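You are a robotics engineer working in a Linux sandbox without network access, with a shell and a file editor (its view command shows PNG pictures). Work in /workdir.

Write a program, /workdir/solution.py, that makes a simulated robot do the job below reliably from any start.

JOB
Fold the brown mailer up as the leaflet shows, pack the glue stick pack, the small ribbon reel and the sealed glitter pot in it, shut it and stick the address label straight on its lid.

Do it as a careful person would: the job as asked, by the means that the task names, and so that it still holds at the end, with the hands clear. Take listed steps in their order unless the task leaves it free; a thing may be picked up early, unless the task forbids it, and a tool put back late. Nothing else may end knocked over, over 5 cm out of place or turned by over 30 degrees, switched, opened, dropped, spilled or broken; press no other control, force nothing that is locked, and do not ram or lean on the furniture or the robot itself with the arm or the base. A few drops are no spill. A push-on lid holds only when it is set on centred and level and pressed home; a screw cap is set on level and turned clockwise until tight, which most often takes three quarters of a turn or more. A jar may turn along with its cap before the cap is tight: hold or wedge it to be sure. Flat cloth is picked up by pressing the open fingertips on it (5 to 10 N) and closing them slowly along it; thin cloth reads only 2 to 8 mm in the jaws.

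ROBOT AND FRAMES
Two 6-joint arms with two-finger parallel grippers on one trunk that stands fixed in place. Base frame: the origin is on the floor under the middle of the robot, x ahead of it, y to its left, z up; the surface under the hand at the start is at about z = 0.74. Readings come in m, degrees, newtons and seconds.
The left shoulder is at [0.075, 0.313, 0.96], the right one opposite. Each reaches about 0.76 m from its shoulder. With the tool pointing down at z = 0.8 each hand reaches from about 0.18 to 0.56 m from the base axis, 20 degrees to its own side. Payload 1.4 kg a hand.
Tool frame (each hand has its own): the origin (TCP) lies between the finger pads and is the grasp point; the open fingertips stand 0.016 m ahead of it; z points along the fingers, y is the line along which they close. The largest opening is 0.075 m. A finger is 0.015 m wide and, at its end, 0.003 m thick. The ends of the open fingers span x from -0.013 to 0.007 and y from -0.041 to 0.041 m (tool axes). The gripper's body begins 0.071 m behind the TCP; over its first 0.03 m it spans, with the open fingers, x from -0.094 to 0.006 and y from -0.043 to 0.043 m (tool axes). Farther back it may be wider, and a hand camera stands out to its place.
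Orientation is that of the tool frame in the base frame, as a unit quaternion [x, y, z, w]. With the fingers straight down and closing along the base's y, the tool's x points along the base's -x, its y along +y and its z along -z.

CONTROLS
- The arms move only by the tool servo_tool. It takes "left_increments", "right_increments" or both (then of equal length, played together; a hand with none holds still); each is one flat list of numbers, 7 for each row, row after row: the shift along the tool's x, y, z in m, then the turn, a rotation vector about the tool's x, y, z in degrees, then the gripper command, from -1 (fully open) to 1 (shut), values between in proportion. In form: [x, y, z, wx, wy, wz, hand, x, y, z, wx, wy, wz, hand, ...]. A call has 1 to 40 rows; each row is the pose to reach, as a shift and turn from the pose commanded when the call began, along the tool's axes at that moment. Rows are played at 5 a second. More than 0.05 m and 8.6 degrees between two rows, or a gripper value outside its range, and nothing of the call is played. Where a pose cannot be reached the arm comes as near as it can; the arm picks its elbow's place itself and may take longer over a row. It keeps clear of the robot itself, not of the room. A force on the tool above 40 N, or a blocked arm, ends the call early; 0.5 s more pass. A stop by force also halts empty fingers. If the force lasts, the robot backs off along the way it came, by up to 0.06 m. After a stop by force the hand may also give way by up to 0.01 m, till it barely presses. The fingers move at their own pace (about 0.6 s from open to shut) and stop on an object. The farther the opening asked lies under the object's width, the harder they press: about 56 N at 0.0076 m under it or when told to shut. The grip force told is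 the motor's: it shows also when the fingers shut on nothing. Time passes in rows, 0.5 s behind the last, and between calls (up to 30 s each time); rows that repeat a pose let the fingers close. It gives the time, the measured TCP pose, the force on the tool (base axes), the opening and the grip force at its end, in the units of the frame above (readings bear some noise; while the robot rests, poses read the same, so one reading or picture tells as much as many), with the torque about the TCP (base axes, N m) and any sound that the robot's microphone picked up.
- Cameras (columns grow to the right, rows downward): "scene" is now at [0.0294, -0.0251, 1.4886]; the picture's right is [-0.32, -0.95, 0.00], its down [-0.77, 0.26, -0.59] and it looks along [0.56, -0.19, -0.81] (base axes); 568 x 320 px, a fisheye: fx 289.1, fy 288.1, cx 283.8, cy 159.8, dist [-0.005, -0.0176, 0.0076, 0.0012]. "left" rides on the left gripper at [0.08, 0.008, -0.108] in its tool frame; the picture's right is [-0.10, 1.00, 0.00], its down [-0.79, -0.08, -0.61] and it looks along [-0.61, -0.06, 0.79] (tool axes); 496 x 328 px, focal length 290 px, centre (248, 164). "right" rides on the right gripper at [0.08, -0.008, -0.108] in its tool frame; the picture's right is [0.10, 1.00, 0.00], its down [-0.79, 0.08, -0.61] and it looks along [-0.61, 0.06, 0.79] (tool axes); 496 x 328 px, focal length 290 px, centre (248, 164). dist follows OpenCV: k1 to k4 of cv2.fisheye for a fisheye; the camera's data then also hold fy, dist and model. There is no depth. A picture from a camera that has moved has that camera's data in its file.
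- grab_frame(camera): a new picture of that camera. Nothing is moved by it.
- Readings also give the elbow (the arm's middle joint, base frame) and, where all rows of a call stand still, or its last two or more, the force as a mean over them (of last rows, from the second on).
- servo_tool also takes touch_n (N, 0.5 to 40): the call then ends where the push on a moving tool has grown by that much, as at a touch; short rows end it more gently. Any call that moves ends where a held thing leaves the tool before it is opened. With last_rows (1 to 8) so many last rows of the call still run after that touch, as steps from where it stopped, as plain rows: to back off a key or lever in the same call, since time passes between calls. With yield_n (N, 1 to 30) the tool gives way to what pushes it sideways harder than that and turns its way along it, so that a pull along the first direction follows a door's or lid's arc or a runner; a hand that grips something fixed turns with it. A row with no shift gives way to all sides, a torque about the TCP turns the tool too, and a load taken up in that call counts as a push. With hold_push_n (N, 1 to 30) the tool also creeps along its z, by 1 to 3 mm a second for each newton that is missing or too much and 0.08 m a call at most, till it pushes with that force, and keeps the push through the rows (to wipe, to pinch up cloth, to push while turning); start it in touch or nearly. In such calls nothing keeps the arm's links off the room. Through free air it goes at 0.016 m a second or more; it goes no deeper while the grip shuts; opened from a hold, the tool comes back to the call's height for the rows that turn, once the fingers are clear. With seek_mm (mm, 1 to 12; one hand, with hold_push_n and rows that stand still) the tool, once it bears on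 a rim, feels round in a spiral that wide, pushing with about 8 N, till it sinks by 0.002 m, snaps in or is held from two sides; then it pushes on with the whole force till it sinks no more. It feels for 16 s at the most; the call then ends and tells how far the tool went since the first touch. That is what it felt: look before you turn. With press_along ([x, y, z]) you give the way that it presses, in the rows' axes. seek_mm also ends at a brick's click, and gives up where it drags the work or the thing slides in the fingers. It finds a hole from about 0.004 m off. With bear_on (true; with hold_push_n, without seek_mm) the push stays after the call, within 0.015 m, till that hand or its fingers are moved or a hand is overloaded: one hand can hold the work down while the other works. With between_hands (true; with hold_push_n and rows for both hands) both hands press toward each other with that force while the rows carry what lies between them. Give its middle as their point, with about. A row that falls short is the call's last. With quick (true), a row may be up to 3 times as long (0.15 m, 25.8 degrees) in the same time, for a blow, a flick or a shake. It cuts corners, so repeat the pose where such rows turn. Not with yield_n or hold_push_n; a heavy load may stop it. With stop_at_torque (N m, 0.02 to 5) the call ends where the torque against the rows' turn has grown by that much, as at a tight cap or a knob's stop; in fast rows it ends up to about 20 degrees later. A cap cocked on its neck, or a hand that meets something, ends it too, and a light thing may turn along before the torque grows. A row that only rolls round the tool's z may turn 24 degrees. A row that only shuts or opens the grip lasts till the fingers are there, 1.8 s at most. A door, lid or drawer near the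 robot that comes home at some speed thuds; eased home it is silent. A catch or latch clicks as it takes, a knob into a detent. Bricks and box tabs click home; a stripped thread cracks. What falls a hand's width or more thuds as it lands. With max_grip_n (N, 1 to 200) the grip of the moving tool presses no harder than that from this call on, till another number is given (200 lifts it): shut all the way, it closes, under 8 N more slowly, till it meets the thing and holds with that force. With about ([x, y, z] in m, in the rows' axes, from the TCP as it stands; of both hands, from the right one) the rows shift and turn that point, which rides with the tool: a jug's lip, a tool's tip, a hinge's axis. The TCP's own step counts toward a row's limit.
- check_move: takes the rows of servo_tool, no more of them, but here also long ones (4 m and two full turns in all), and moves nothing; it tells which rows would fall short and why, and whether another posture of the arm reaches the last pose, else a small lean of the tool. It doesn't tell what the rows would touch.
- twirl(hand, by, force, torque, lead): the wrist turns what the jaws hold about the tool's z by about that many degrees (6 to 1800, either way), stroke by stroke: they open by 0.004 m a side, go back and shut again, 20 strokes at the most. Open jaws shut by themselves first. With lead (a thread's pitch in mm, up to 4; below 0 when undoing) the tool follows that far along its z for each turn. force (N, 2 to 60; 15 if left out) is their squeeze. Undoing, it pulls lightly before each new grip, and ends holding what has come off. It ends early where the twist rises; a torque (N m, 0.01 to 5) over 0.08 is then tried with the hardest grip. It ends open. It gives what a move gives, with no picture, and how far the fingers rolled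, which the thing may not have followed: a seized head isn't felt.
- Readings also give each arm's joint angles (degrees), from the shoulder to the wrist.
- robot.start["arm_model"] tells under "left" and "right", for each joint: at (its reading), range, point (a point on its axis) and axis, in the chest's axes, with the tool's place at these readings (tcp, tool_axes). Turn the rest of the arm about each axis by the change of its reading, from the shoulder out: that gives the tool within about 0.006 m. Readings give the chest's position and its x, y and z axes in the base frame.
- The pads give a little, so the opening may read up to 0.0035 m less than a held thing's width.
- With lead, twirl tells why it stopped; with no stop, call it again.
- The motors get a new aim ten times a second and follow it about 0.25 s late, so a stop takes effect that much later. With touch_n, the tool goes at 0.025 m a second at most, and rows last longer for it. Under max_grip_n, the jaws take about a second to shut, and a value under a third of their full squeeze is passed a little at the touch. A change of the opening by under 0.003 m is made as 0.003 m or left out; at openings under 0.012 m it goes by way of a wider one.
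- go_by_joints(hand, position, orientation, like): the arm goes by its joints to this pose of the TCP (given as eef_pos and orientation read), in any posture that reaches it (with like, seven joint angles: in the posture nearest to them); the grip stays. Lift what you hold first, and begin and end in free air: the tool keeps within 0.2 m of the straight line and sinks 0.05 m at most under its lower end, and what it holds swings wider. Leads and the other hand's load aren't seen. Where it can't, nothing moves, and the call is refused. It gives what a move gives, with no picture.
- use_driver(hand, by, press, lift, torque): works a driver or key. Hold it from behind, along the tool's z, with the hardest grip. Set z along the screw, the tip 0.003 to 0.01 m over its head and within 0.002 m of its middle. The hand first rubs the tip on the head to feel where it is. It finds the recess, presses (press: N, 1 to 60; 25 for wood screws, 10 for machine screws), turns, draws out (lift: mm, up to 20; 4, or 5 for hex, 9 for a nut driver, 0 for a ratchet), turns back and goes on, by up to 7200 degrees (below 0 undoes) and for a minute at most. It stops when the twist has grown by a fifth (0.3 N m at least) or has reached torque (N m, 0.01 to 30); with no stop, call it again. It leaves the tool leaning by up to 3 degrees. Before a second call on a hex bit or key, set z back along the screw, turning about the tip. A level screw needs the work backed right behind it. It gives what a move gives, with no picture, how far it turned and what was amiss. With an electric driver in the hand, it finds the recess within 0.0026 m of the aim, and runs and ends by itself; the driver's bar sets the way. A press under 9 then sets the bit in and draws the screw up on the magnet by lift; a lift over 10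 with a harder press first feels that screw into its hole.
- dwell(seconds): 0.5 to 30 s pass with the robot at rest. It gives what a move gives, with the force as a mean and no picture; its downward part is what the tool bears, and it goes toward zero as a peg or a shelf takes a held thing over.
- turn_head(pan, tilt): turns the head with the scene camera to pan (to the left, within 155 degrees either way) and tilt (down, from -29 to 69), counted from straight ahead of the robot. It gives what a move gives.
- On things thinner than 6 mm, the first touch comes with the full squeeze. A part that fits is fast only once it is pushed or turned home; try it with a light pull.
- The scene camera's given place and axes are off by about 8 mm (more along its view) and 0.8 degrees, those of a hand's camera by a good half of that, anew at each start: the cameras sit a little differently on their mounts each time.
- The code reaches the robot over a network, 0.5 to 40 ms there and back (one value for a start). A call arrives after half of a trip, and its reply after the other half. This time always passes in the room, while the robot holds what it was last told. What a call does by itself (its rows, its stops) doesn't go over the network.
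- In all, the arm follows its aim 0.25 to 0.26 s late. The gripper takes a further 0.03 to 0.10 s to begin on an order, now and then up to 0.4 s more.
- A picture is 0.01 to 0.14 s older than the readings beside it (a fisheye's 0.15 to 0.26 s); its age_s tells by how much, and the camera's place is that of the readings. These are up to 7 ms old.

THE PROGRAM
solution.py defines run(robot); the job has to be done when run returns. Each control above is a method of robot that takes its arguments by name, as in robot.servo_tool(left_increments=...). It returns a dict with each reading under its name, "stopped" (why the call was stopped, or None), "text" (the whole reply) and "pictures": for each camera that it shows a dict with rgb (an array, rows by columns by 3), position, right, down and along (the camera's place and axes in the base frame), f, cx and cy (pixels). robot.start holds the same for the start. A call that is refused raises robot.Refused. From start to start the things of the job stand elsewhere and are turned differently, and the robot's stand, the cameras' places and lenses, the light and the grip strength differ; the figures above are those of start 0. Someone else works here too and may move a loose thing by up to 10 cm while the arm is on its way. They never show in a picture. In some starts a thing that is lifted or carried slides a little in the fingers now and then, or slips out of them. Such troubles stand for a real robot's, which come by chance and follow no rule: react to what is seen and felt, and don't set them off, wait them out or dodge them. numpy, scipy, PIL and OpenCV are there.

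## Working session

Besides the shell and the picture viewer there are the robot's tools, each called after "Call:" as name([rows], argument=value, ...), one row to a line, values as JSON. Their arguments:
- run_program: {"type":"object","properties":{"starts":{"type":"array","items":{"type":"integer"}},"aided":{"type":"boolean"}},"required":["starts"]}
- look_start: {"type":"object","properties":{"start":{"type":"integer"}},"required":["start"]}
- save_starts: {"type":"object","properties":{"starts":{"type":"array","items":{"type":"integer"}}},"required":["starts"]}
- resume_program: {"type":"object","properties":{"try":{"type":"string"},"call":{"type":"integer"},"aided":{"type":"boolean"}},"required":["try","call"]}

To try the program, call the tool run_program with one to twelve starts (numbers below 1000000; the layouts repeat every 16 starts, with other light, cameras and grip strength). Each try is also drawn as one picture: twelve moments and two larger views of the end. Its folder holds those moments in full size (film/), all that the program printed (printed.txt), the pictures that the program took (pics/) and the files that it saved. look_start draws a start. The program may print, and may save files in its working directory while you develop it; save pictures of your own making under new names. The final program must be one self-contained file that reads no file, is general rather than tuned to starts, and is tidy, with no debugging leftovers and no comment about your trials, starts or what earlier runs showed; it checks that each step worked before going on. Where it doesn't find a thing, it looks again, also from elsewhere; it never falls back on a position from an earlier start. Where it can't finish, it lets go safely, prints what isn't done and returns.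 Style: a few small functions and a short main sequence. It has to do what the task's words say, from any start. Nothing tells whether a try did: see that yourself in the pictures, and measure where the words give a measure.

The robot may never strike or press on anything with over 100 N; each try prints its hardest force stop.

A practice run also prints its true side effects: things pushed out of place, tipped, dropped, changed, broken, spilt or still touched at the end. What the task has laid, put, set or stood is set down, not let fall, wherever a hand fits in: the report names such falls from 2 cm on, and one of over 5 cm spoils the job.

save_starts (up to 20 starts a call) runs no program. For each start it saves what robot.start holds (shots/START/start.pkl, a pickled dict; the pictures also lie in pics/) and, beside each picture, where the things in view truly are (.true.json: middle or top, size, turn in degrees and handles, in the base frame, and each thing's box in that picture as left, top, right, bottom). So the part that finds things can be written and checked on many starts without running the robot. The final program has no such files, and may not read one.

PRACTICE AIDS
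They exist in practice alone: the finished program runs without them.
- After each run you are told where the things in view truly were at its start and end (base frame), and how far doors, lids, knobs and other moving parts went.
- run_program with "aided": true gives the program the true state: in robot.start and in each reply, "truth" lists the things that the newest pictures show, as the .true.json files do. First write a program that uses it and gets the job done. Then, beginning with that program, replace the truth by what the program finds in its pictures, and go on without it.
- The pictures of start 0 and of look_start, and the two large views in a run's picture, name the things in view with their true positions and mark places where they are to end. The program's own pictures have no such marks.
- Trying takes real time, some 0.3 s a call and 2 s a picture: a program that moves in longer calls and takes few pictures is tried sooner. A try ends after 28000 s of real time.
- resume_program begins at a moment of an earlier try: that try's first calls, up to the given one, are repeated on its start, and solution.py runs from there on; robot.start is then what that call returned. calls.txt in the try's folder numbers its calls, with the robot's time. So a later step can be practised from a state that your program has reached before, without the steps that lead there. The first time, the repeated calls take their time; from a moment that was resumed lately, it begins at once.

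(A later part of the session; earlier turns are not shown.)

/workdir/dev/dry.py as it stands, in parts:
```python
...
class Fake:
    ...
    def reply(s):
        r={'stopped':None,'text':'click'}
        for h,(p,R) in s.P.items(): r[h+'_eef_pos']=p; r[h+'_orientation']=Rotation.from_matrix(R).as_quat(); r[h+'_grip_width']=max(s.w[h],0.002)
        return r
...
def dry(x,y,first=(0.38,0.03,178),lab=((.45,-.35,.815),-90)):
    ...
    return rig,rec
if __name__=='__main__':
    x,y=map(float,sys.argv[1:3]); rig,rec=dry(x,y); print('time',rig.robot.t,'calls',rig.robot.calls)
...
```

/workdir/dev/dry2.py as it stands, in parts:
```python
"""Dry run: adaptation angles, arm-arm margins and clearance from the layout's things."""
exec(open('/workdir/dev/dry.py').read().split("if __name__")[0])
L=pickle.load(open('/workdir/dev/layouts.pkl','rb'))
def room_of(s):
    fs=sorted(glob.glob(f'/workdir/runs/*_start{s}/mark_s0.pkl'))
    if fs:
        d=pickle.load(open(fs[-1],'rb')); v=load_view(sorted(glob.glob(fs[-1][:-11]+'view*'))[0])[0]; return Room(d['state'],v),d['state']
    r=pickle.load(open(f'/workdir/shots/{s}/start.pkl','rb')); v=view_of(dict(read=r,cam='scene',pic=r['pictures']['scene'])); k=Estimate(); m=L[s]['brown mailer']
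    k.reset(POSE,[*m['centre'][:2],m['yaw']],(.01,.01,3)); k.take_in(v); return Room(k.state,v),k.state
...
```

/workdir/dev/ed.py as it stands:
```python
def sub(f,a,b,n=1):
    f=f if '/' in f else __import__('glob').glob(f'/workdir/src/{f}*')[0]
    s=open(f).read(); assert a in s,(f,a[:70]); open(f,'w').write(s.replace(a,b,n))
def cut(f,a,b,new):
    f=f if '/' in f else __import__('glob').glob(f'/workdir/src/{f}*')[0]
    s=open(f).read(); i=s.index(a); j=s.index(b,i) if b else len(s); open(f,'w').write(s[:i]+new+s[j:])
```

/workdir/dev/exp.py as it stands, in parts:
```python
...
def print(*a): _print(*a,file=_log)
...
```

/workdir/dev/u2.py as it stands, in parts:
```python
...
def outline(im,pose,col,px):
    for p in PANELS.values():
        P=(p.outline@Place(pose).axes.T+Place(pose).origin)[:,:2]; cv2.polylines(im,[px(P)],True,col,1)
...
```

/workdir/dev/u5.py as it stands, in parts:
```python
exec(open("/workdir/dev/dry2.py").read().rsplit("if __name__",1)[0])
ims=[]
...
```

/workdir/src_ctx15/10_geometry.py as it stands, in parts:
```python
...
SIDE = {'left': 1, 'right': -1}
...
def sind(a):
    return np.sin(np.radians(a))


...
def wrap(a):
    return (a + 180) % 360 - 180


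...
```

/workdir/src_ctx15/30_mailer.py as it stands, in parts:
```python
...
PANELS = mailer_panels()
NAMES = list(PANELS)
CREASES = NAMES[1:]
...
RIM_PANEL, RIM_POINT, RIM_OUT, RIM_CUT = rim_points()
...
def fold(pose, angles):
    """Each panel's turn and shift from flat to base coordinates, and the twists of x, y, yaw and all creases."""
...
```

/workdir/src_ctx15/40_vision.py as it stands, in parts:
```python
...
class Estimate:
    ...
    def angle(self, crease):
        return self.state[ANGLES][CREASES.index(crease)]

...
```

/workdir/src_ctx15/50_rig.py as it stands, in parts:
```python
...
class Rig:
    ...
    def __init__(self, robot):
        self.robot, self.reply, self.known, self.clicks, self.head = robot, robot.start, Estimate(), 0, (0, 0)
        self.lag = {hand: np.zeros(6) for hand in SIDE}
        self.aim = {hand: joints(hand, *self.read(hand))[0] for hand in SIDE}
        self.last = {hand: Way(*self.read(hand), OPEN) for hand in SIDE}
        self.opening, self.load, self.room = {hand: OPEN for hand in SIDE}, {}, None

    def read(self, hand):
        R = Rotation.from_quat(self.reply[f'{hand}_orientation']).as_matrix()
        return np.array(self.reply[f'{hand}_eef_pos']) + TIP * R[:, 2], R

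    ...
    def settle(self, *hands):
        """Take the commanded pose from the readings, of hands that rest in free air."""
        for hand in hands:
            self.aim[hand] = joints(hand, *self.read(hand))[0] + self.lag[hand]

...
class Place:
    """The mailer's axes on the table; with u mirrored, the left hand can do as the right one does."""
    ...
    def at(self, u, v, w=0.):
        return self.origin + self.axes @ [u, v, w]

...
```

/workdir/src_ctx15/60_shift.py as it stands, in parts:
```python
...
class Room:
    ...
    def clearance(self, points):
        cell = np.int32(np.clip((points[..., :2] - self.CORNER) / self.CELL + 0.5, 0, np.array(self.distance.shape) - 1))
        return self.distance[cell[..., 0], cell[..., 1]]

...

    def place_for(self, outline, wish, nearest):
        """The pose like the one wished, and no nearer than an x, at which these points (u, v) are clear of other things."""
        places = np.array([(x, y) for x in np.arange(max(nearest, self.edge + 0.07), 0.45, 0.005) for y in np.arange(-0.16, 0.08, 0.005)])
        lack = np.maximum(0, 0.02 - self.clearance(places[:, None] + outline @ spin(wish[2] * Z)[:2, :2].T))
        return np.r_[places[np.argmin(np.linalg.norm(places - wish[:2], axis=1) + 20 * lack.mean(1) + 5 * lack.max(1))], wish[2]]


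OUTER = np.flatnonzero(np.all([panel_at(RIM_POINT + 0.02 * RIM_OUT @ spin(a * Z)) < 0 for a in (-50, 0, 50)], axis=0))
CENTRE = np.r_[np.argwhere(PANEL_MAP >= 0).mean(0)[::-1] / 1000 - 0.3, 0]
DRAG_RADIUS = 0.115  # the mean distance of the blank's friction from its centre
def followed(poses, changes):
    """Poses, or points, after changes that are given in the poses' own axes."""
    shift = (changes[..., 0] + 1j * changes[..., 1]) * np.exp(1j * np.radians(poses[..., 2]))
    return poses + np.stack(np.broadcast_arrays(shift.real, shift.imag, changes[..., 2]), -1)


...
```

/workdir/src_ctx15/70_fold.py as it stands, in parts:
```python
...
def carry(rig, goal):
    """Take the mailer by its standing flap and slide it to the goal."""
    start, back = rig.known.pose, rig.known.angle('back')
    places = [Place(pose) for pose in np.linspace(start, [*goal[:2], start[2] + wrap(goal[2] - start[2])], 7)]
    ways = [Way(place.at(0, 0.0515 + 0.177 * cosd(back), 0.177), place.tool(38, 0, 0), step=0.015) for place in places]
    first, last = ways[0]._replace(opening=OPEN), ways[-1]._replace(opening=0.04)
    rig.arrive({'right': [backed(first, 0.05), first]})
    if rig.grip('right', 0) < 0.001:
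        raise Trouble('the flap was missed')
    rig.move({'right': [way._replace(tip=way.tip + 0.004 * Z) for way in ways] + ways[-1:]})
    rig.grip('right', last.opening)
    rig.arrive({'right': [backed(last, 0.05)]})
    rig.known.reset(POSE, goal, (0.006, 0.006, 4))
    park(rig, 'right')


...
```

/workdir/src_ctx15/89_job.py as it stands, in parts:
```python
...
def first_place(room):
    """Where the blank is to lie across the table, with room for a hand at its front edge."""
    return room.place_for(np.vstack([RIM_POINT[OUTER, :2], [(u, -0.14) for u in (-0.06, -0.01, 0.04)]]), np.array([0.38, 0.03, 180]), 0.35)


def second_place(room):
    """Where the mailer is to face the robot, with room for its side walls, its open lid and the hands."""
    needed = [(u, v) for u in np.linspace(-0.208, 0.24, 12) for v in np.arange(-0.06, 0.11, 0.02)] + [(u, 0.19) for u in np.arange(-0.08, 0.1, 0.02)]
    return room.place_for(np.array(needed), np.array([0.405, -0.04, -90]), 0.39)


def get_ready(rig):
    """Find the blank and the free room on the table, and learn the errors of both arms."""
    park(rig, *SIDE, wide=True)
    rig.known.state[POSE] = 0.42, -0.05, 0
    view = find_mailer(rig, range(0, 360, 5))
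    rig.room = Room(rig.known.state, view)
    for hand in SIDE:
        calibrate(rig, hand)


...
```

```bash
cd /workdir && python3 - <<'E'
exec(open('/workdir/dev/ed.py').read())
sub('50',"""        self.lag = {hand: np.zeros(6) for hand in SIDE}
        self.settle(*SIDE)
""","""        for hand in SIDE if self.reply['stopped'] else rows:
            self.lag[hand] = np.zeros(6)
            self.settle(hand)
""")
E
cat > dev/pl.py <<'E'
exec(open('/workdir/dev/dry2.py').read().split("if __name__")[0].replace("exec(open('/workdir/dev/dry.py').read().split(\"if __name__\")[0])","") if False else open('/workdir/dev/dry2.py').read().rsplit("if __name__",1)[0])
ims=[]
for s in map(int,sys.argv[1:]):
    room,state=room_of(s); g1,g2=first_place(room),second_place(room); print(s,g1[:2],g2[:2],'edge',room.edge)
    im=np.dstack([np.uint8(np.where(room.distance>0,255,120))]*3); im=cv2.resize(im,None,fx=2,fy=2,interpolation=0)
    px=lambda P:np.int32((P[:,:2]-room.CORNER)/room.CELL*2)[:,::-1]
    for g,col in (g1,(0,160,0)),(g2,(0,0,255)):
        R,t,_=fold(g,[88 if n=='back' else 0 for n in CREASES])
        for n,Q,tt in zip(NAMES,R,t): cv2.polylines(im,[px(PANELS[n].outline@Q.T+tt)],True,col,1)
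    if 'way_round' in globals():
        P=way_round(room,g1,g2)
        for u in -.197,.197:
            for v in -.045,.045: cv2.polylines(im,[px(np.array([Place(p).at(u,v) for p in P]))],False,(255,0,0),1)
    im=im[:290,60:540][::-1,::-1].copy(); cv2.putText(im,str(s),(5,20),0,.7,(0,0,0),2); ims.append(im)
while len(ims)%4: ims.append(ims[0]*0)
cv2.imwrite('/workdir/tmp_pl.png',np.vstack([np.hstack(ims[i:i+4]) for i in range(0,len(ims),4)]))
E
python3 dev/pl.py 0 1 2 3 4 37 38 39 40 9 42 43 44 13 46 47
```

```text
0 [0.38 0.03] [ 0.41 -0.03] edge 0.232
1 [ 0.4  -0.07] [ 0.4  -0.13] edge 0.328
2 [ 0.38 -0.05] [ 0.41 -0.12] edge 0.23600000000000002
3 [0.38 0.02] [ 0.41 -0.04] edge 0.276
4 [0.38 0.03] [ 0.41 -0.  ] edge 0.196
37 [ 0.37 -0.04] [ 0.4  -0.08] edge 0.2
38 [0.38 0.05] [0.41 0.04] edge 0.2
39 [0.38 0.03] [ 0.41 -0.04] edge 0.228
40 [0.38 0.03] [ 0.41 -0.03] edge 0.28800000000000003
9 [0.38 0.03] [0.41 0.02] edge 0.28800000000000003
42 [0.37 0.01] [ 0.4  -0.06] edge 0.188
43 [0.35 0.05] [0.41 0.01] edge 0.196
44 [ 0.38 -0.03] [ 0.4  -0.08] edge 0.22
13 [0.38 0.03] [0.41 0.01] edge 0.232
46 [0.38 0.03] [ 0.41 -0.  ] edge 0.228
47 [ 0.38 -0.  ] [ 0.41 -0.07] edge 0.192
```

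View /workdir/tmp_pl.png

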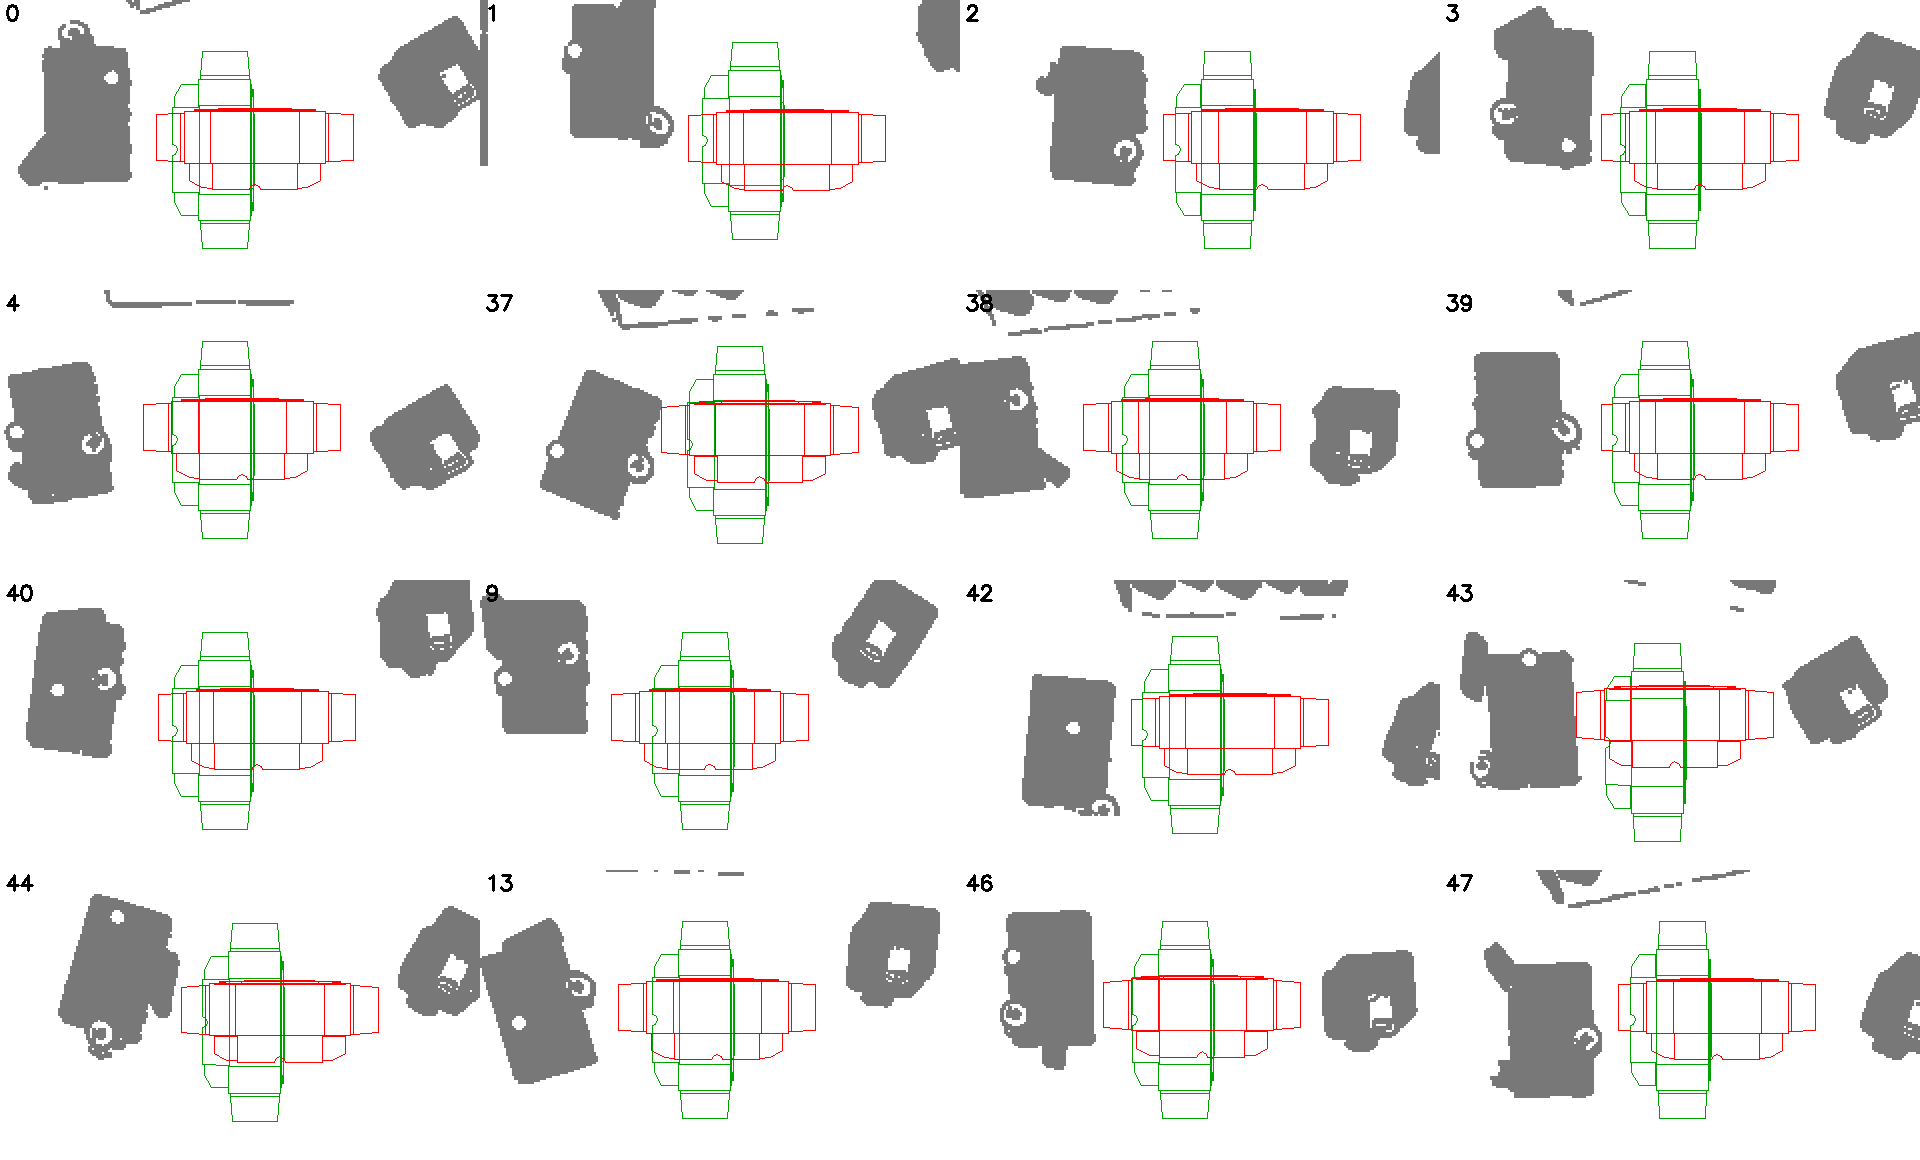

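```bash
cd /workdir && cat dev/e1.py; python3 - <<'E'
import pickle,glob,numpy as np
np.set_printoptions(precision=0,suppress=True,linewidth=200)
for d in sorted(glob.glob('/workdir/runs/101_*'))+sorted(glob.glob('/workdir/runs/100_*')):
    o=[]
    for k in range(3,14):
        try: m=pickle.load(open(f'{d}/mark_s{k}.pkl','rb'))['T']['brown mailer']
        except: break
        o.append(f"{m['centre'][0]*1000:.0f},{m['centre'][1]*1000:.0f},{m['yaw']+90:.0f}")
    print(d[-7:],' '.join(o))
E
```

```text
exec(open('/workdir/dev/dry.py').read().split("if __name__")[0])
rig,rec=dry(0.415,0.005)
for step,who,hands,a,b,ang,pose in rec:
    if 'right' in hands and abs(wrap(pose[2]+90))<1:
        m=Place(pose); w=b['right']; B=hand_balls(*w[:3]); q=(B[:,:3]-m.origin)@m.axes
        r=np.sqrt(np.maximum(0,B[:,3]**2-np.maximum(0,q[:,2]-0.078)**2)); ok=q[:,2]-B[:,3]<0.078
        if ok.any():
            k=np.argmax(np.where(ok,q[:,0]+r,-1))
            if q[k,0]+r[k]>0.2 and 'label' not in step: print(step[:22],who,'tip',np.round((w.tip-m.origin)@m.axes*1000),'ball',k,np.round(q[k]*1000),'reach',round(1000*(q[k,0]+r[k])),'low',round(1000*(q[k,2]-B[k,3])))
start32 399,-25,0 403,-24,-1 405,-22,-1 407,-23,-1 409,-27,-1 411,-30,-1 414,-25,0 414,-22,0 415,-22,0 416,-21,0 417,-21,0
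start33 416,-131,0 419,-131,-2 419,-131,-2 420,-131,-1 425,-130,-1 427,-135,0 430,-133,0 429,-132,2 429,-131,2 432,-131,-2 432,-131,-1
start35 402,-38,1 406,-37,-1 408,-36,0 409,-36,-1 414,-39,0 413,-44,-2 415,-42,-1 417,-40,0 417,-40,0 418,-40,0 419,-40,0
start37 466,-91,-4 468,-91,-5 425,-117,-3
start38 405,36,0 410,37,-2 412,38,-2 412,38,-2 415,36,-2 416,34,-3 416,36,-3 416,42,-1 417,42,-1 418,43,-1 417,48,0
start39 412,-44,0 415,-43,-1 415,-43,-1 416,-44,-1 419,-46,-1 419,-49,-1 425,-47,-1 425,-46,-1 425,-46,-1 426,-46,-1 427,-45,1
start40 398,-27,0 402,-27,-1 403,-26,-1 404,-28,-1 407,-29,-1 409,-33,-1 412,-29,-1 413,-28,0 413,-28,0 414,-28,0 414,-28,0
start42 400,-56,0 402,-56,-1 403,-55,-1 404,-55,-1 408,-57,-1 407,-62,-2 408,-62,-2 408,-59,-1 409,-59,-1 410,-59,-1 410,-60,-1
start43 455,7,-1 456,7,-1 458,7,-1 460,8,0 463,5,0
start44 417,-83,0 419,-83,-1 426,-86,-6 428,-86,-6 432,-85,-6 433,-84,-6 434,-81,-5 436,-79,-4 436,-79,-4 437,-79,-5 438,-76,-4
start46 411,-5,0 415,-4,-2 416,-4,-2 417,-5,-2 422,-9,-2 422,-14,-4 426,-11,-4 426,-8,-2 426,-9,-2 427,-8,-2 428,-8,-2
start47 435,-55,0 437,-55,-1 438,-54,-1 439,-55,-1 442,-60,-1 443,-64,-1 445,-65,-1 446,-61,-1 446,-61,-1 448,-61,-2 447,-60,-1
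start24 
start28 
```

```bash
cd /workdir && python3 - <<'E'
exec(open('/workdir/dev/ed.py').read())
cut('60','    def place_for(','\n\nOUTER =','''    def lack(self, poses, outline):
        """By how much these points (u, v) of the mailer come too near other things, at each of these poses."""
        return np.maximum(0, 0.02 - self.clearance(followed(poses[..., None, :], np.c_[outline, np.zeros(len(outline))])))

    def place_for(self, outline, wish, span):
        """The pose like the one wished, within a span of x, at which these points are clear of other things."""
        nearest = max(span[0], self.edge + 0.07)
        poses = np.array([(x, y, wish[2]) for x in np.arange(nearest, max(span[1], nearest + 0.001), 0.005) for y in np.arange(-0.16, 0.08, 0.005)])
        lack = self.lack(poses, outline)
        return poses[np.argmin(np.linalg.norm(poses - wish, axis=1) + 20 * lack.mean(1) + 5 * lack.max(1))]

    def way_round(self, start, goal):
        """Poses from the start to the goal, on the bow that keeps the flat side walls clear of other things."""
        straight = np.linspace(start, [*goal[:2], start[2] + wrap(goal[2] - start[2])], 9)
        bulges = np.array([(x, y, 0) for x in (0, -0.02, 0.02) for y in np.arange(-0.06, 0.061, 0.02)])
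        bows = straight + sind(180 * np.linspace(0, 1, 9) ** 2)[:, None] * bulges[:, None]
        lack = self.lack(bows, RIM_POINT[np.abs(RIM_POINT[:, 0]) > 0.15, :2] * 1.04)
        return bows[np.argmin(lack.max(2).sum(1) + 0.2 * np.linalg.norm(bulges, axis=1))]
''')
sub('89',"np.array([0.38, 0.03, 180]), 0.35)","np.array([0.38, 0.03, 180]), (0.35, 0.45))")
cut('89',"    needed = [(u, v) for u in np.linspace(-0.208","\n\ndef get_ready",'''    needed = [(u, v) for v, right in ((-0.06, 0.26), (-0.03, 0.26), (0, 0.25), (0.025, 0.23), (0.05, 0.23), (0.1, 0.23))
              for u in np.linspace(-0.21 if v < 0.06 else -0.15, right, 16)] + [(u, 0.19) for u in np.arange(-0.08, 0.1, 0.02)]
    return room.place_for(np.array(needed), np.array([0.4, -0.04, -90]), (0.385, 0.42))
''')
sub('70',"""    start, back = rig.known.pose, rig.known.angle('back')
    places = [Place(pose) for pose in np.linspace(start, [*goal[:2], start[2] + wrap(goal[2] - start[2])], 7)]
""","""    back, places = rig.known.angle('back'), [Place(pose) for pose in rig.room.way_round(rig.known.pose, goal)]
""")
sub('/workdir/dev/pl.py',"if 'way_round' in globals():","if 1:")
sub('/workdir/dev/pl.py',"way_round(room,g1,g2)","room.way_round(g1,g2)")
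sub('/workdir/dev/pl.py',"print(s,g1[:2],g2[:2],'edge',room.edge)","print(s,(g1[:2]*1000).round(),(g2[:2]*1000).round(),'left clear',room.clearance(np.array([Place(g2).at(-.197,v) for v in (-.046,0,.046)])).min().round(3))")
E
python3 dev/pl.py 0 1 2 3 21 37 5 11 27 9 42 43 44 13 46 47
```

```text
0 [380.  30.] [400. -40.] left clear 0.061
1 [398. -70.] [ 398. -140.] left clear 0.038
2 [380. -55.] [ 385. -120.] left clear 0.03
3 [380.  15.] [385. -50.] left clear 0.028
21 [350. -35.] [400. -70.] left clear -0.009
37 [370. -40.] [385. -85.] left clear 0.008
5 [350. -40.] [400. -75.] left clear -0.006
11 [370.  50.] [390.   5.] left clear 0.008
27 [355.  45.] [390.   0.] left clear 0.012
9 [378.  30.] [400.  10.] left clear 0.057
42 [370.  10.] [395. -65.] left clear 0.037
43 [355.  45.] [390.   0.] left clear 0.008
44 [375. -30.] [385. -85.] left clear 0.02
13 [380.  30.] [400.  -5.] left clear 0.056
46 [380.  30.] [385.   0.] left clear 0.012
47 [380.  -5.] [400. -75.] left clear 0.033
```

View /workdir/tmp_pl.png

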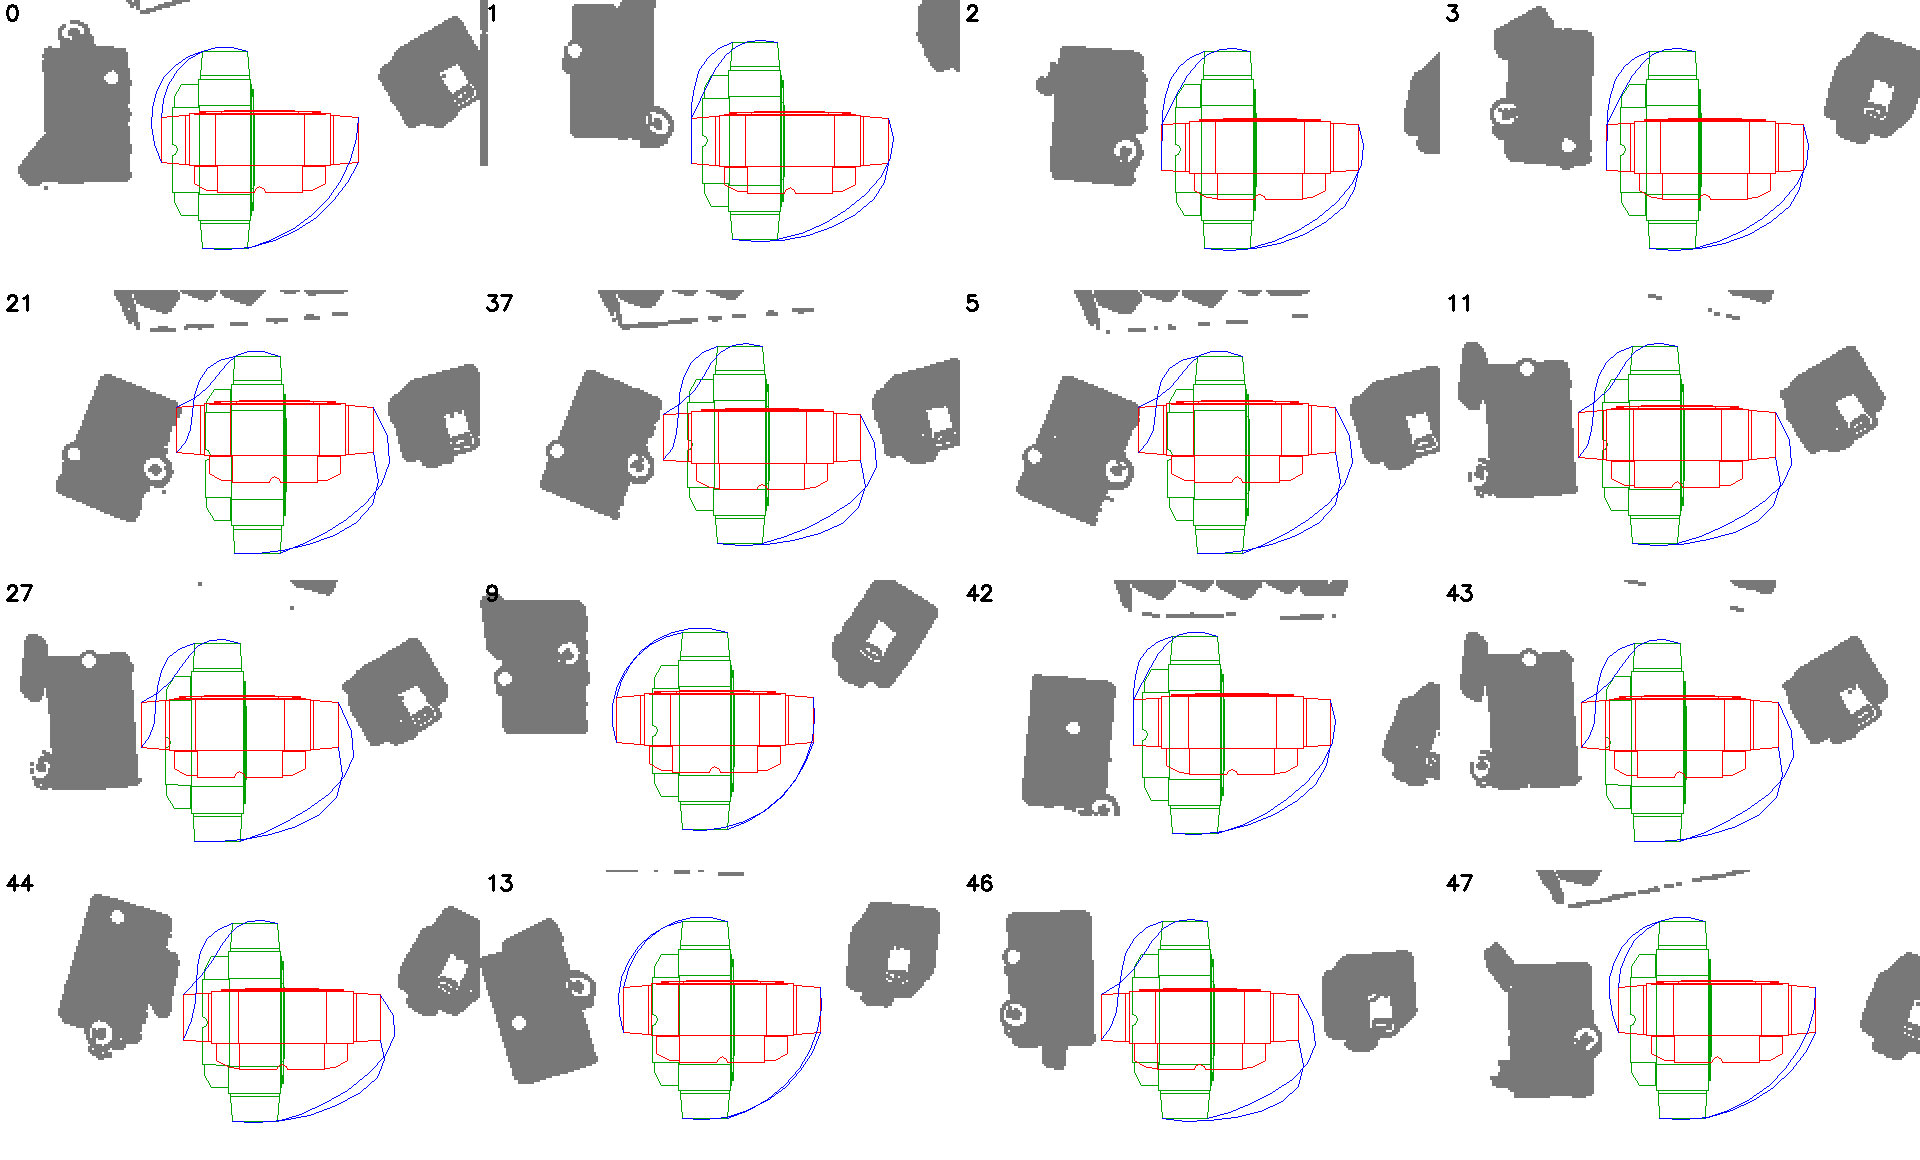

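```bash
cd /workdir && python3 - <<'E'
exec(open('/workdir/dev/ed.py').read())
cut('60','    def lack(','    def way_round','''    def lack(self, poses, points, margin=0.02):
        """By how much these points (u, v) of the mailer come too near other things, at each of these poses."""
        return np.maximum(0, margin - self.clearance(followed(poses[..., None, :], np.c_[points, np.zeros(len(points))])))

    def place_for(self, card, hands, wish, span):
        """The pose like the one wished, within a span of x, with the card's points clear of other things, and the hands' if possible."""
        nearest = max(span[0], self.edge + 0.07)
        poses = np.array([(x, y, wish[2]) for x in np.arange(nearest, max(span[1], nearest + 0.001), 0.005) for y in np.arange(-0.16, 0.08, 0.005)])
        lack = self.lack(poses, np.vstack([card, hands]))
        return poses[np.argmin(np.linalg.norm(poses - wish, axis=1) + 20 * lack.mean(1) + 5 * lack.max(1) + 30 * self.lack(poses, card, 0.011).max(1))]

''')
sub('60',"self.lack(bows, RIM_POINT[np.abs(RIM_POINT[:, 0]) > 0.15, :2] * 1.04)","self.lack(bows, SIDE_RIMS, 0.028)")
sub('60',"CENTRE = np.r_","SIDE_RIMS = RIM_POINT[np.abs(RIM_POINT[:, 0]) > 0.15, :2]\nCENTRE = np.r_")
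cut('89',"    return room.place_for(np.vstack([RIM_POINT[OUTER","\n\ndef second_place","    return room.place_for(RIM_POINT[OUTER, :2], [(u, -0.14) for u in (-0.06, -0.01, 0.04)], np.array([0.38, 0.03, 180]), (0.35, 0.45))\n")
cut('89',"    needed = [(u, v) for v, right","\n\ndef get_ready",'''    beside = [(u, v) for v, right in ((-0.06, 0.26), (-0.03, 0.26), (0, 0.25), (0.05, 0.23), (0.1, 0.23)) for u in np.linspace(-0.21, right, 16)]
    behind = [(u, 0.19) for u in np.arange(-0.08, 0.1, 0.02)]
    return room.place_for(SIDE_RIMS, beside + behind, np.array([0.4, -0.04, -90]), (0.39, 0.42))
''')
E
python3 dev/pl.py 0 1 2 3 21 37 5 11 27 9 42 43 44 13 46 47 | cut -c1-80; python3 dev/e1.py
```

```text
0 [380.  30.] [400. -40.] left clear 0.061
1 [398. -70.] [ 398. -135.] left clear 0.03
2 [380. -55.] [ 390. -120.] left clear 0.03
3 [380.  15.] [390. -50.] left clear 0.028
21 [350. -35.] [390. -90.] left clear 0.008
37 [370. -40.] [390. -90.] left clear 0.009
5 [350. -40.] [390. -90.] left clear 0.012
11 [370.  50.] [390.   0.] left clear 0.016
27 [355.  45.] [390.   0.] left clear 0.012
9 [378.  30.] [400.  10.] left clear 0.057
42 [370.  10.] [395. -65.] left clear 0.037
43 [355.  45.] [395.   0.] left clear 0.009
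44 [375. -30.] [400. -85.] left clear 0.017
13 [380.  30.] [400.  -5.] left clear 0.056
46 [380.  30.] [390.  -5.] left clear 0.016
47 [380.  -5.] [400. -75.] left clear 0.033Traceback (most recent call last):
  File "/workdir/dev/e1.py", line 2, in <module>
    rig,rec=dry(0.415,0.005)
            ~~~^^^^^^^^^^^^^
  File "<string>", line 42, in dry
  File "<string>", line 30, in start_walls
  File "<string>", line 7, in first_place
TypeError: dry.<locals>.<lambda>() takes 4 positional arguments but 5 were given
```

```bash
cd /workdir && cat dev/dry.py
```

```text
"""Kinematic dry run of the job: reach, and clearance of free-air paths."""
exec(open('/workdir/dev/kit.py').read())
import traceback
class Fake:
    class Refused(Exception): pass
    def __init__(s):
        s.P={'left':(np.array([.3,.55,.957]),DOWN.copy()),'right':(np.array([.27,-.07,1.]),DOWN.copy())}; s.w={h:OPEN for h in SIDE}; s.start=s.reply(); s.trace=[]; s.t=0; s.calls=0
    def reply(s):
        r={'stopped':None,'text':'click'}
        for h,(p,R) in s.P.items(): r[h+'_eef_pos']=p; r[h+'_orientation']=Rotation.from_matrix(R).as_quat(); r[h+'_grip_width']=max(s.w[h],0.002)
        return r
    def servo_tool(s,**k):
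        for h in SIDE:
            if h+'_increments' in k:
                rows=np.reshape(k[h+'_increments'],(-1,7)); p,R=s.P[h]; s.P[h]=p+R@rows[-1,:3],R@spin(rows[-1,3:6]); s.w[h]=(1-rows[-1,6])/2*OPEN
        s.t+=len(rows)/5+.5; s.calls+=1
        return s.reply()
    def dwell(s,seconds): s.t+=seconds; return s.reply()
    def turn_head(s,**k): return s.reply()
def dry(x,y,first=(0.38,0.03,178),lab=((.45,-.35,.815),-90)):
    rig=Rig(Fake()); rig.known.state[POSE]=first; true={h:Way(*rig.read(h),OPEN) for h in SIDE}; rec=[]
    rig.room=type('R',(),dict(edge=0.2,place_for=lambda s,o,w,n:np.array([*first[:2],first[2]]) if w[2]==180 else np.array([x,y,-90.])))()
    rig.look=lambda c:True; rig.pose=lambda h:(true[h].tip+FLEX*true[h].force,true[h].R)
    def move(paths,**o):
        who=[f.name for f in traceback.extract_stack()[:-1] if f.name not in ('arrive','move','step_through','come_down','press','let_go','bend','trace','bear')][-1]
        ang=dict(zip(CREASES,rig.known.state[ANGLES]))
        for ways in zip(*paths.values()):
            before=dict(true); true.update(zip(paths,ways)); rec.append((cur[0],who,list(paths),before,dict(true),ang,rig.known.pose))
        try: Rig.move(rig,paths,**o)
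        except Trouble as t: print('  !!',cur[0],who,t,{h:[round(rig.command(h,w)[1]) for w in ws] for h,ws in paths.items()})
    rig.move=move; globals()['survey']=lambda rig,c:park(rig,*SIDE); globals()['locate']=lambda rig:rig.mailer()
    cur=['init']; park(rig,*SIDE,wide=True); park(rig,*SIDE)
    globals()['search']=lambda rig,th,near,r:Sight(np.array([.45,.3,.76]) if th is not LABEL else np.array(lab[0]),lab[1],1)
    def fake_pick(rig,thing,seen): true['left']=Way(np.array([.45,.3,.83]),leaning(180,22)); rig.aim['left']=rig.command('left',true['left'])[0]; rig.width=lambda h:0.03; rig.load['left']=Load(true['left'],22)
    globals()['pick']=fake_pick
    n=[0]
    def spot_label(cam,near,yaw,*a):
        n[0]+=1; rig.width=lambda h:0.0003
        return Sight(np.array(near),yaw,1) if n[0]>1 else None
    rig.spot_label=spot_label
    for st in JOB[1:]:
        cur[0]=st.name; st.action(rig,*st.arguments); park(rig,*SIDE)
    return rig,rec
if __name__=='__main__':
    x,y=map(float,sys.argv[1:3]); rig,rec=dry(x,y); print('time',rig.robot.t,'calls',rig.robot.calls)
    last={h:None for h in SIDE}; env={'left':[], 'right':[]}
    for step,who,hands,a,b,ang,pose in rec:
        rig.known.state[POSE]=pose
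        for h in hands:
            ts=np.linspace(0,1,9); ws=[Way(a[h].tip+(b[h].tip-a[h].tip)*t,a[h].R@spin(spin_between(a[h].R,b[h].R)*t),b[h].opening) for t in ts]
            if abs(wrap(pose[2]+90))<1 and 'pack' not in step:
                for w in ws[::4]:
                    S=solids(h,w)[0]; q=(S[:,:3]-rig.mailer().origin)@rig.mailer().axes
                    for side,top,sg in ('right',0.078,1),('left',0.04,-1):
                        r=np.sqrt(np.maximum(0,S[:,3]**2-np.maximum(0,q[:,2]-top)**2)); ok=q[:,2]-S[:,3]<top
                        if ok.any(): k=np.argmax(np.where(ok,sg*q[:,0]+r,-1)); env[side].append((round(1000*(sg*q[k,0]+r[k])),round(1000*q[k,1]),who))
            if max(a[h].tip[2],b[h].tip[2])>0.985 and np.linalg.norm(a[h].tip-b[h].tip)>0.01:
                gs=[gaps(rig,{h:w,OTHER[h]:b[OTHER[h]] if OTHER[h] not in hands else Way(a[OTHER[h]].tip+(b[OTHER[h]].tip-a[OTHER[h]].tip)*t,b[OTHER[h]].R)},ang) for w,t in zip(ws,ts)]
                gs=[{k:v for k,v in g.items() if not k.startswith(OTHER[h][0]+':')} for g in gs]
                if score(gs)<15: print(step,'|',who,h,worst(gs,3))
    for side in env:
        best={}
        for u,v,who in env[side]: best[who]=max(best.get(who,(0,0)),(u,v))
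        print(side,sorted(best.items(),key=lambda t:-t[1][0])[:5])
```

```bash
cd /workdir && python3 - <<'E'
exec(open('/workdir/dev/ed.py').read())
sub('/workdir/dev/dry.py',"place_for=lambda s,o,w,n:","way_round=lambda s,a,b:np.linspace(a,[*b[:2],a[2]+wrap(b[2]-a[2])],9),place_for=lambda s,o,h,w,n:")
E
python3 dev/e1.py
```

```text
folding the front wall bend_front_wall tip [82. 11. 53.] ball 24 [209. -30.  92.] reach 216 low 76
folding the front wall bend_front_wall tip [74. 23. 20.] ball 25 [202.  56.  62.] reach 218 low 46
folding the front wall bend_front_wall tip [74. 23.  8.] ball 25 [202.  56.  50.] reach 218 low 34
folding the front wall bend_front_wall tip [74. 23.  8.] ball 25 [202.  56.  50.] reach 218 low 34
folding the front wall bend_front_wall tip [74. 23.  8.] ball 25 [202.  56.  50.] reach 218 low 34
folding the front wall bend_front_wall tip [82. 11. 53.] ball 24 [209. -30.  92.] reach 216 low 76
folding the right ears bend_ear tip [131.  89.  37.] ball 24 [230. 170.  93.] reach 236 low 77
folding the right ears bend_ear tip [108.  89.   4.] ball 24 [207. 170.  60.] reach 223 low 44
folding the right ears bend_ear tip [115.  75.   8.] ball 24 [214. 156.  63.] reach 230 low 47
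folding the right ears bend_ear tip [119.  66.  10.] ball 24 [224. 139.  66.] reach 240 low 50
folding the right ears bend_ear tip [121.  57.  12.] ball 24 [232. 120.  68.] reach 248 low 52
folding the right ears bend_ear tip [122.  46.  12.] ball 24 [238.  99.  68.] reach 254 low 52
folding the right ears bend_ear tip [119.  37.  14.] ball 24 [239.  80.  69.] reach 255 low 53
folding the right ears bend_ear tip [112.  29.  15.] ball 24 [236.  62.  70.] reach 252 low 54
folding the right ears bend_ear tip [104.  24.  17.] ball 24 [231.  46.  70.] reach 247 low 54
folding the right ears bend_ear tip [95. 21. 17.] ball 24 [223.  32.  69.] reach 239 low 53
folding the right ears bend_ear tip [85. 21. 17.] ball 24 [215.  20.  67.] reach 231 low 51
folding the right ears bend_ear tip [75. 23. 16.] ball 24 [206.  11.  63.] reach 222 low 47
folding the right ears bend_ear tip [67. 28. 15.] ball 24 [197.   5.  59.] reach 213 low 43
folding the right ears bend_ear tip [65. 29. 15.] ball 24 [195.   4.  58.] reach 211 low 42
folding the right ears bend_ear tip [71. 25. 16.] ball 24 [201.   8.  61.] reach 217 low 45
folding the right ears bend_ear tip [78. 22. 17.] ball 24 [208.  13.  64.] reach 224 low 48
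folding the right ears bend_ear tip [85. 21. 17.] ball 24 [215.  20.  67.] reach 231 low 51
folding the right ears bend_ear tip [92. 21. 17.] ball 24 [221.  29.  68.] reach 237 low 52
folding the right ears bend_ear tip [107.  21.  17.] ball 24 [236.  29.  68.] reach 252 low 52
folding the right ears bend_ear tip [108. -88.   9.] ball 24 [225. -90.  85.] reach 239 low 69
folding the right ears bend_ear tip [113. -72.   9.] ball 24 [229. -74.  86.] reach 243 low 70
folding the right ears bend_ear tip [115. -63.  10.] ball 24 [233. -62.  84.] reach 248 low 68
folding the right ears bend_ear tip [115. -54.  11.] ball 24 [234. -49.  81.] reach 250 low 65
folding the right ears bend_ear tip [112. -45.  12.] ball 24 [234. -37.  79.] reach 250 low 63
folding the right ears bend_ear tip [115. -30.  11.] ball 24 [238. -19.  74.] reach 254 low 58
folding the right ears bend_ear tip [111. -21.  10.] ball 24 [236.  -8.  70.] reach 252 low 54
folding the right ears bend_ear tip [102. -17.  10.] ball 24 [229.  -2.  66.] reach 245 low 50
folding the right ears bend_ear tip [ 93. -15.  10.] ball 24 [221.   2.  62.] reach 237 low 46
folding the right ears bend_ear tip [ 84. -16.  10.] ball 24 [213.   3.  58.] reach 229 low 42
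folding the right ears bend_ear tip [ 74. -18.  10.] ball 24 [204.   2.  54.] reach 220 low 38
folding the right ears bend_ear tip [ 64. -19.  11.] ball 24 [195.   2.  51.] reach 211 low 35
folding the right ears bend_ear tip [ 57. -26.  10.] ball 24 [189.  -5.  49.] reach 205 low 33
folding the right ears bend_ear tip [ 62. -21.  11.] ball 24 [194.   1.  50.] reach 210 low 34
folding the right ears bend_ear tip [ 69. -17.  11.] ball 24 [200.   3.  53.] reach 216 low 37
folding the right ears bend_ear tip [ 78. -17.  10.] ball 24 [208.   2.  55.] reach 224 low 39
folding the right ears bend_ear tip [ 85. -16.  10.] ball 24 [214.   3.  58.] reach 230 low 42
folding the right ears bend_ear tip [ 92. -15.  10.] ball 24 [220.   2.  62.] reach 236 low 46
folding the right ears bend_ear tip [107. -16.  10.] ball 24 [235.   2.  62.] reach 251 low 46
starting the right wal start_side tip [128. -21.  18.] ball 18 [191. -60.  94.] reach 206 low 72
starting the right wal start_side tip [128. -21.   6.] ball 18 [191. -60.  82.] reach 213 low 60
starting the right wal start_side tip [128. -21.   6.] ball 18 [191. -60.  82.] reach 213 low 60
starting the right wal start_side tip [128. -21.   6.] ball 18 [191. -60.  82.] reach 213 low 60
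rolling the right wall raise_side tip [176. -20.  24.] ball 6 [229. -32.  87.] reach 246 low 68
rolling the right wall raise_side tip [153. -20.  30.] ball 7 [223.  -6.  86.] reach 240 low 67
rolling the right wall raise_side tip [150. -20.  53.] ball 6 [223. -29.  91.] reach 236 low 72
rolling the right wall crease_top tip [149. -24.  59.] ball 6 [219. -30.  89.] reach 234 low 70
rolling the right wall crease_top tip [130. -24.  39.] ball 18 [220. -37.  91.] reach 238 low 69
rolling the right wall crease_top tip [134. -24.  34.] ball 7 [191.  -7.  88.] reach 207 low 69
rolling the right wall roll_side tip [190. -11.  46.] ball 4 [223. -25.  83.] reach 238 low 67
rolling the right wall roll_side tip [165. -11.  54.] ball 4 [200. -24.  90.] reach 211 low 74
rolling the right wall roll_side tip [113. -11.  47.] ball 8 [206.  17.  90.] reach 220 low 71
starting the left wall start_side tip [ 45. -51.  33.] ball 28 [203. -52.  84.] reach 228 low 58
starting the left wall start_side tip [ 45. -51.  33.] ball 28 [203. -52.  84.] reach 228 low 58
starting the left wall start_side tip [ 45. -51.  33.] ball 28 [203. -52.  84.] reach 228 low 58
starting the left wall start_side tip [ 45. -51.  33.] ball 28 [203. -52.  84.] reach 228 low 58
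```

```bash
cd /workdir && grep -l "ear" dev/*.py | xargs ls -lt | head -20; grep -l "optimise(" dev/*.py | xargs ls -lt | head
```

```text
-rw-r--r-- 1 agent agent 4472 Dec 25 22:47 dev/dry.py
-rw-r--r-- 1 agent agent 1310 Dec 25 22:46 dev/pl.py
-rw-r--r-- 1 agent agent  741 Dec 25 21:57 dev/wg.py
-rw-r--r-- 1 agent agent 1919 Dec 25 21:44 dev/c4.py
-rw-r--r-- 1 agent agent 1362 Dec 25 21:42 dev/c3.py
-rw-r--r-- 1 agent agent 1090 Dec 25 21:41 dev/c1.py
-rw-r--r-- 1 agent agent 8320 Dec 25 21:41 dev/debug.py
-rw-r--r-- 1 agent agent 3311 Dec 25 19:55 dev/dry2.py
-rw-r--r-- 1 agent agent 1211 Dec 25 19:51 dev/w5.py
-rw-r--r-- 1 agent agent 4975 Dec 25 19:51 dev/kit.py
-rw-r--r-- 1 agent agent 1207 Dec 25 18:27 dev/u5.py
-rw-r--r-- 1 agent agent  927 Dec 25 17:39 dev/k27.py
-rw-r--r-- 1 agent agent 1001 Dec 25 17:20 dev/k25.py
-rw-r--r-- 1 agent agent  710 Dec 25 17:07 dev/k24.py
-rw-r--r-- 1 agent agent  776 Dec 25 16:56 dev/t4.py
-rw-r--r-- 1 agent agent  996 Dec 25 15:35 dev/k21.py
-rw-r--r-- 1 agent agent 2069 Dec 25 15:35 dev/k20.py
-rw-r--r-- 1 agent agent 1212 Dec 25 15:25 dev/k18.py
-rw-r--r-- 1 agent agent  689 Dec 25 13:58 dev/k16.py
-rw-r--r-- 1 agent agent  545 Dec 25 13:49 dev/r19.py
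-rw-r--r-- 1 agent agent 4975 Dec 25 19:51 dev/kit.py
-rw-r--r-- 1 agent agent  850 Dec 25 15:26 dev/k19.py
-rw-r--r-- 1 agent agent 1361 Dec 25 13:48 dev/k15.py
-rw-r--r-- 1 agent agent  603 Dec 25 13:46 dev/k13.py
-rw-r--r-- 1 agent agent  731 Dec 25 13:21 dev/k7.py
-rw-r--r-- 1 agent agent  494 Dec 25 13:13 dev/k5.py
```

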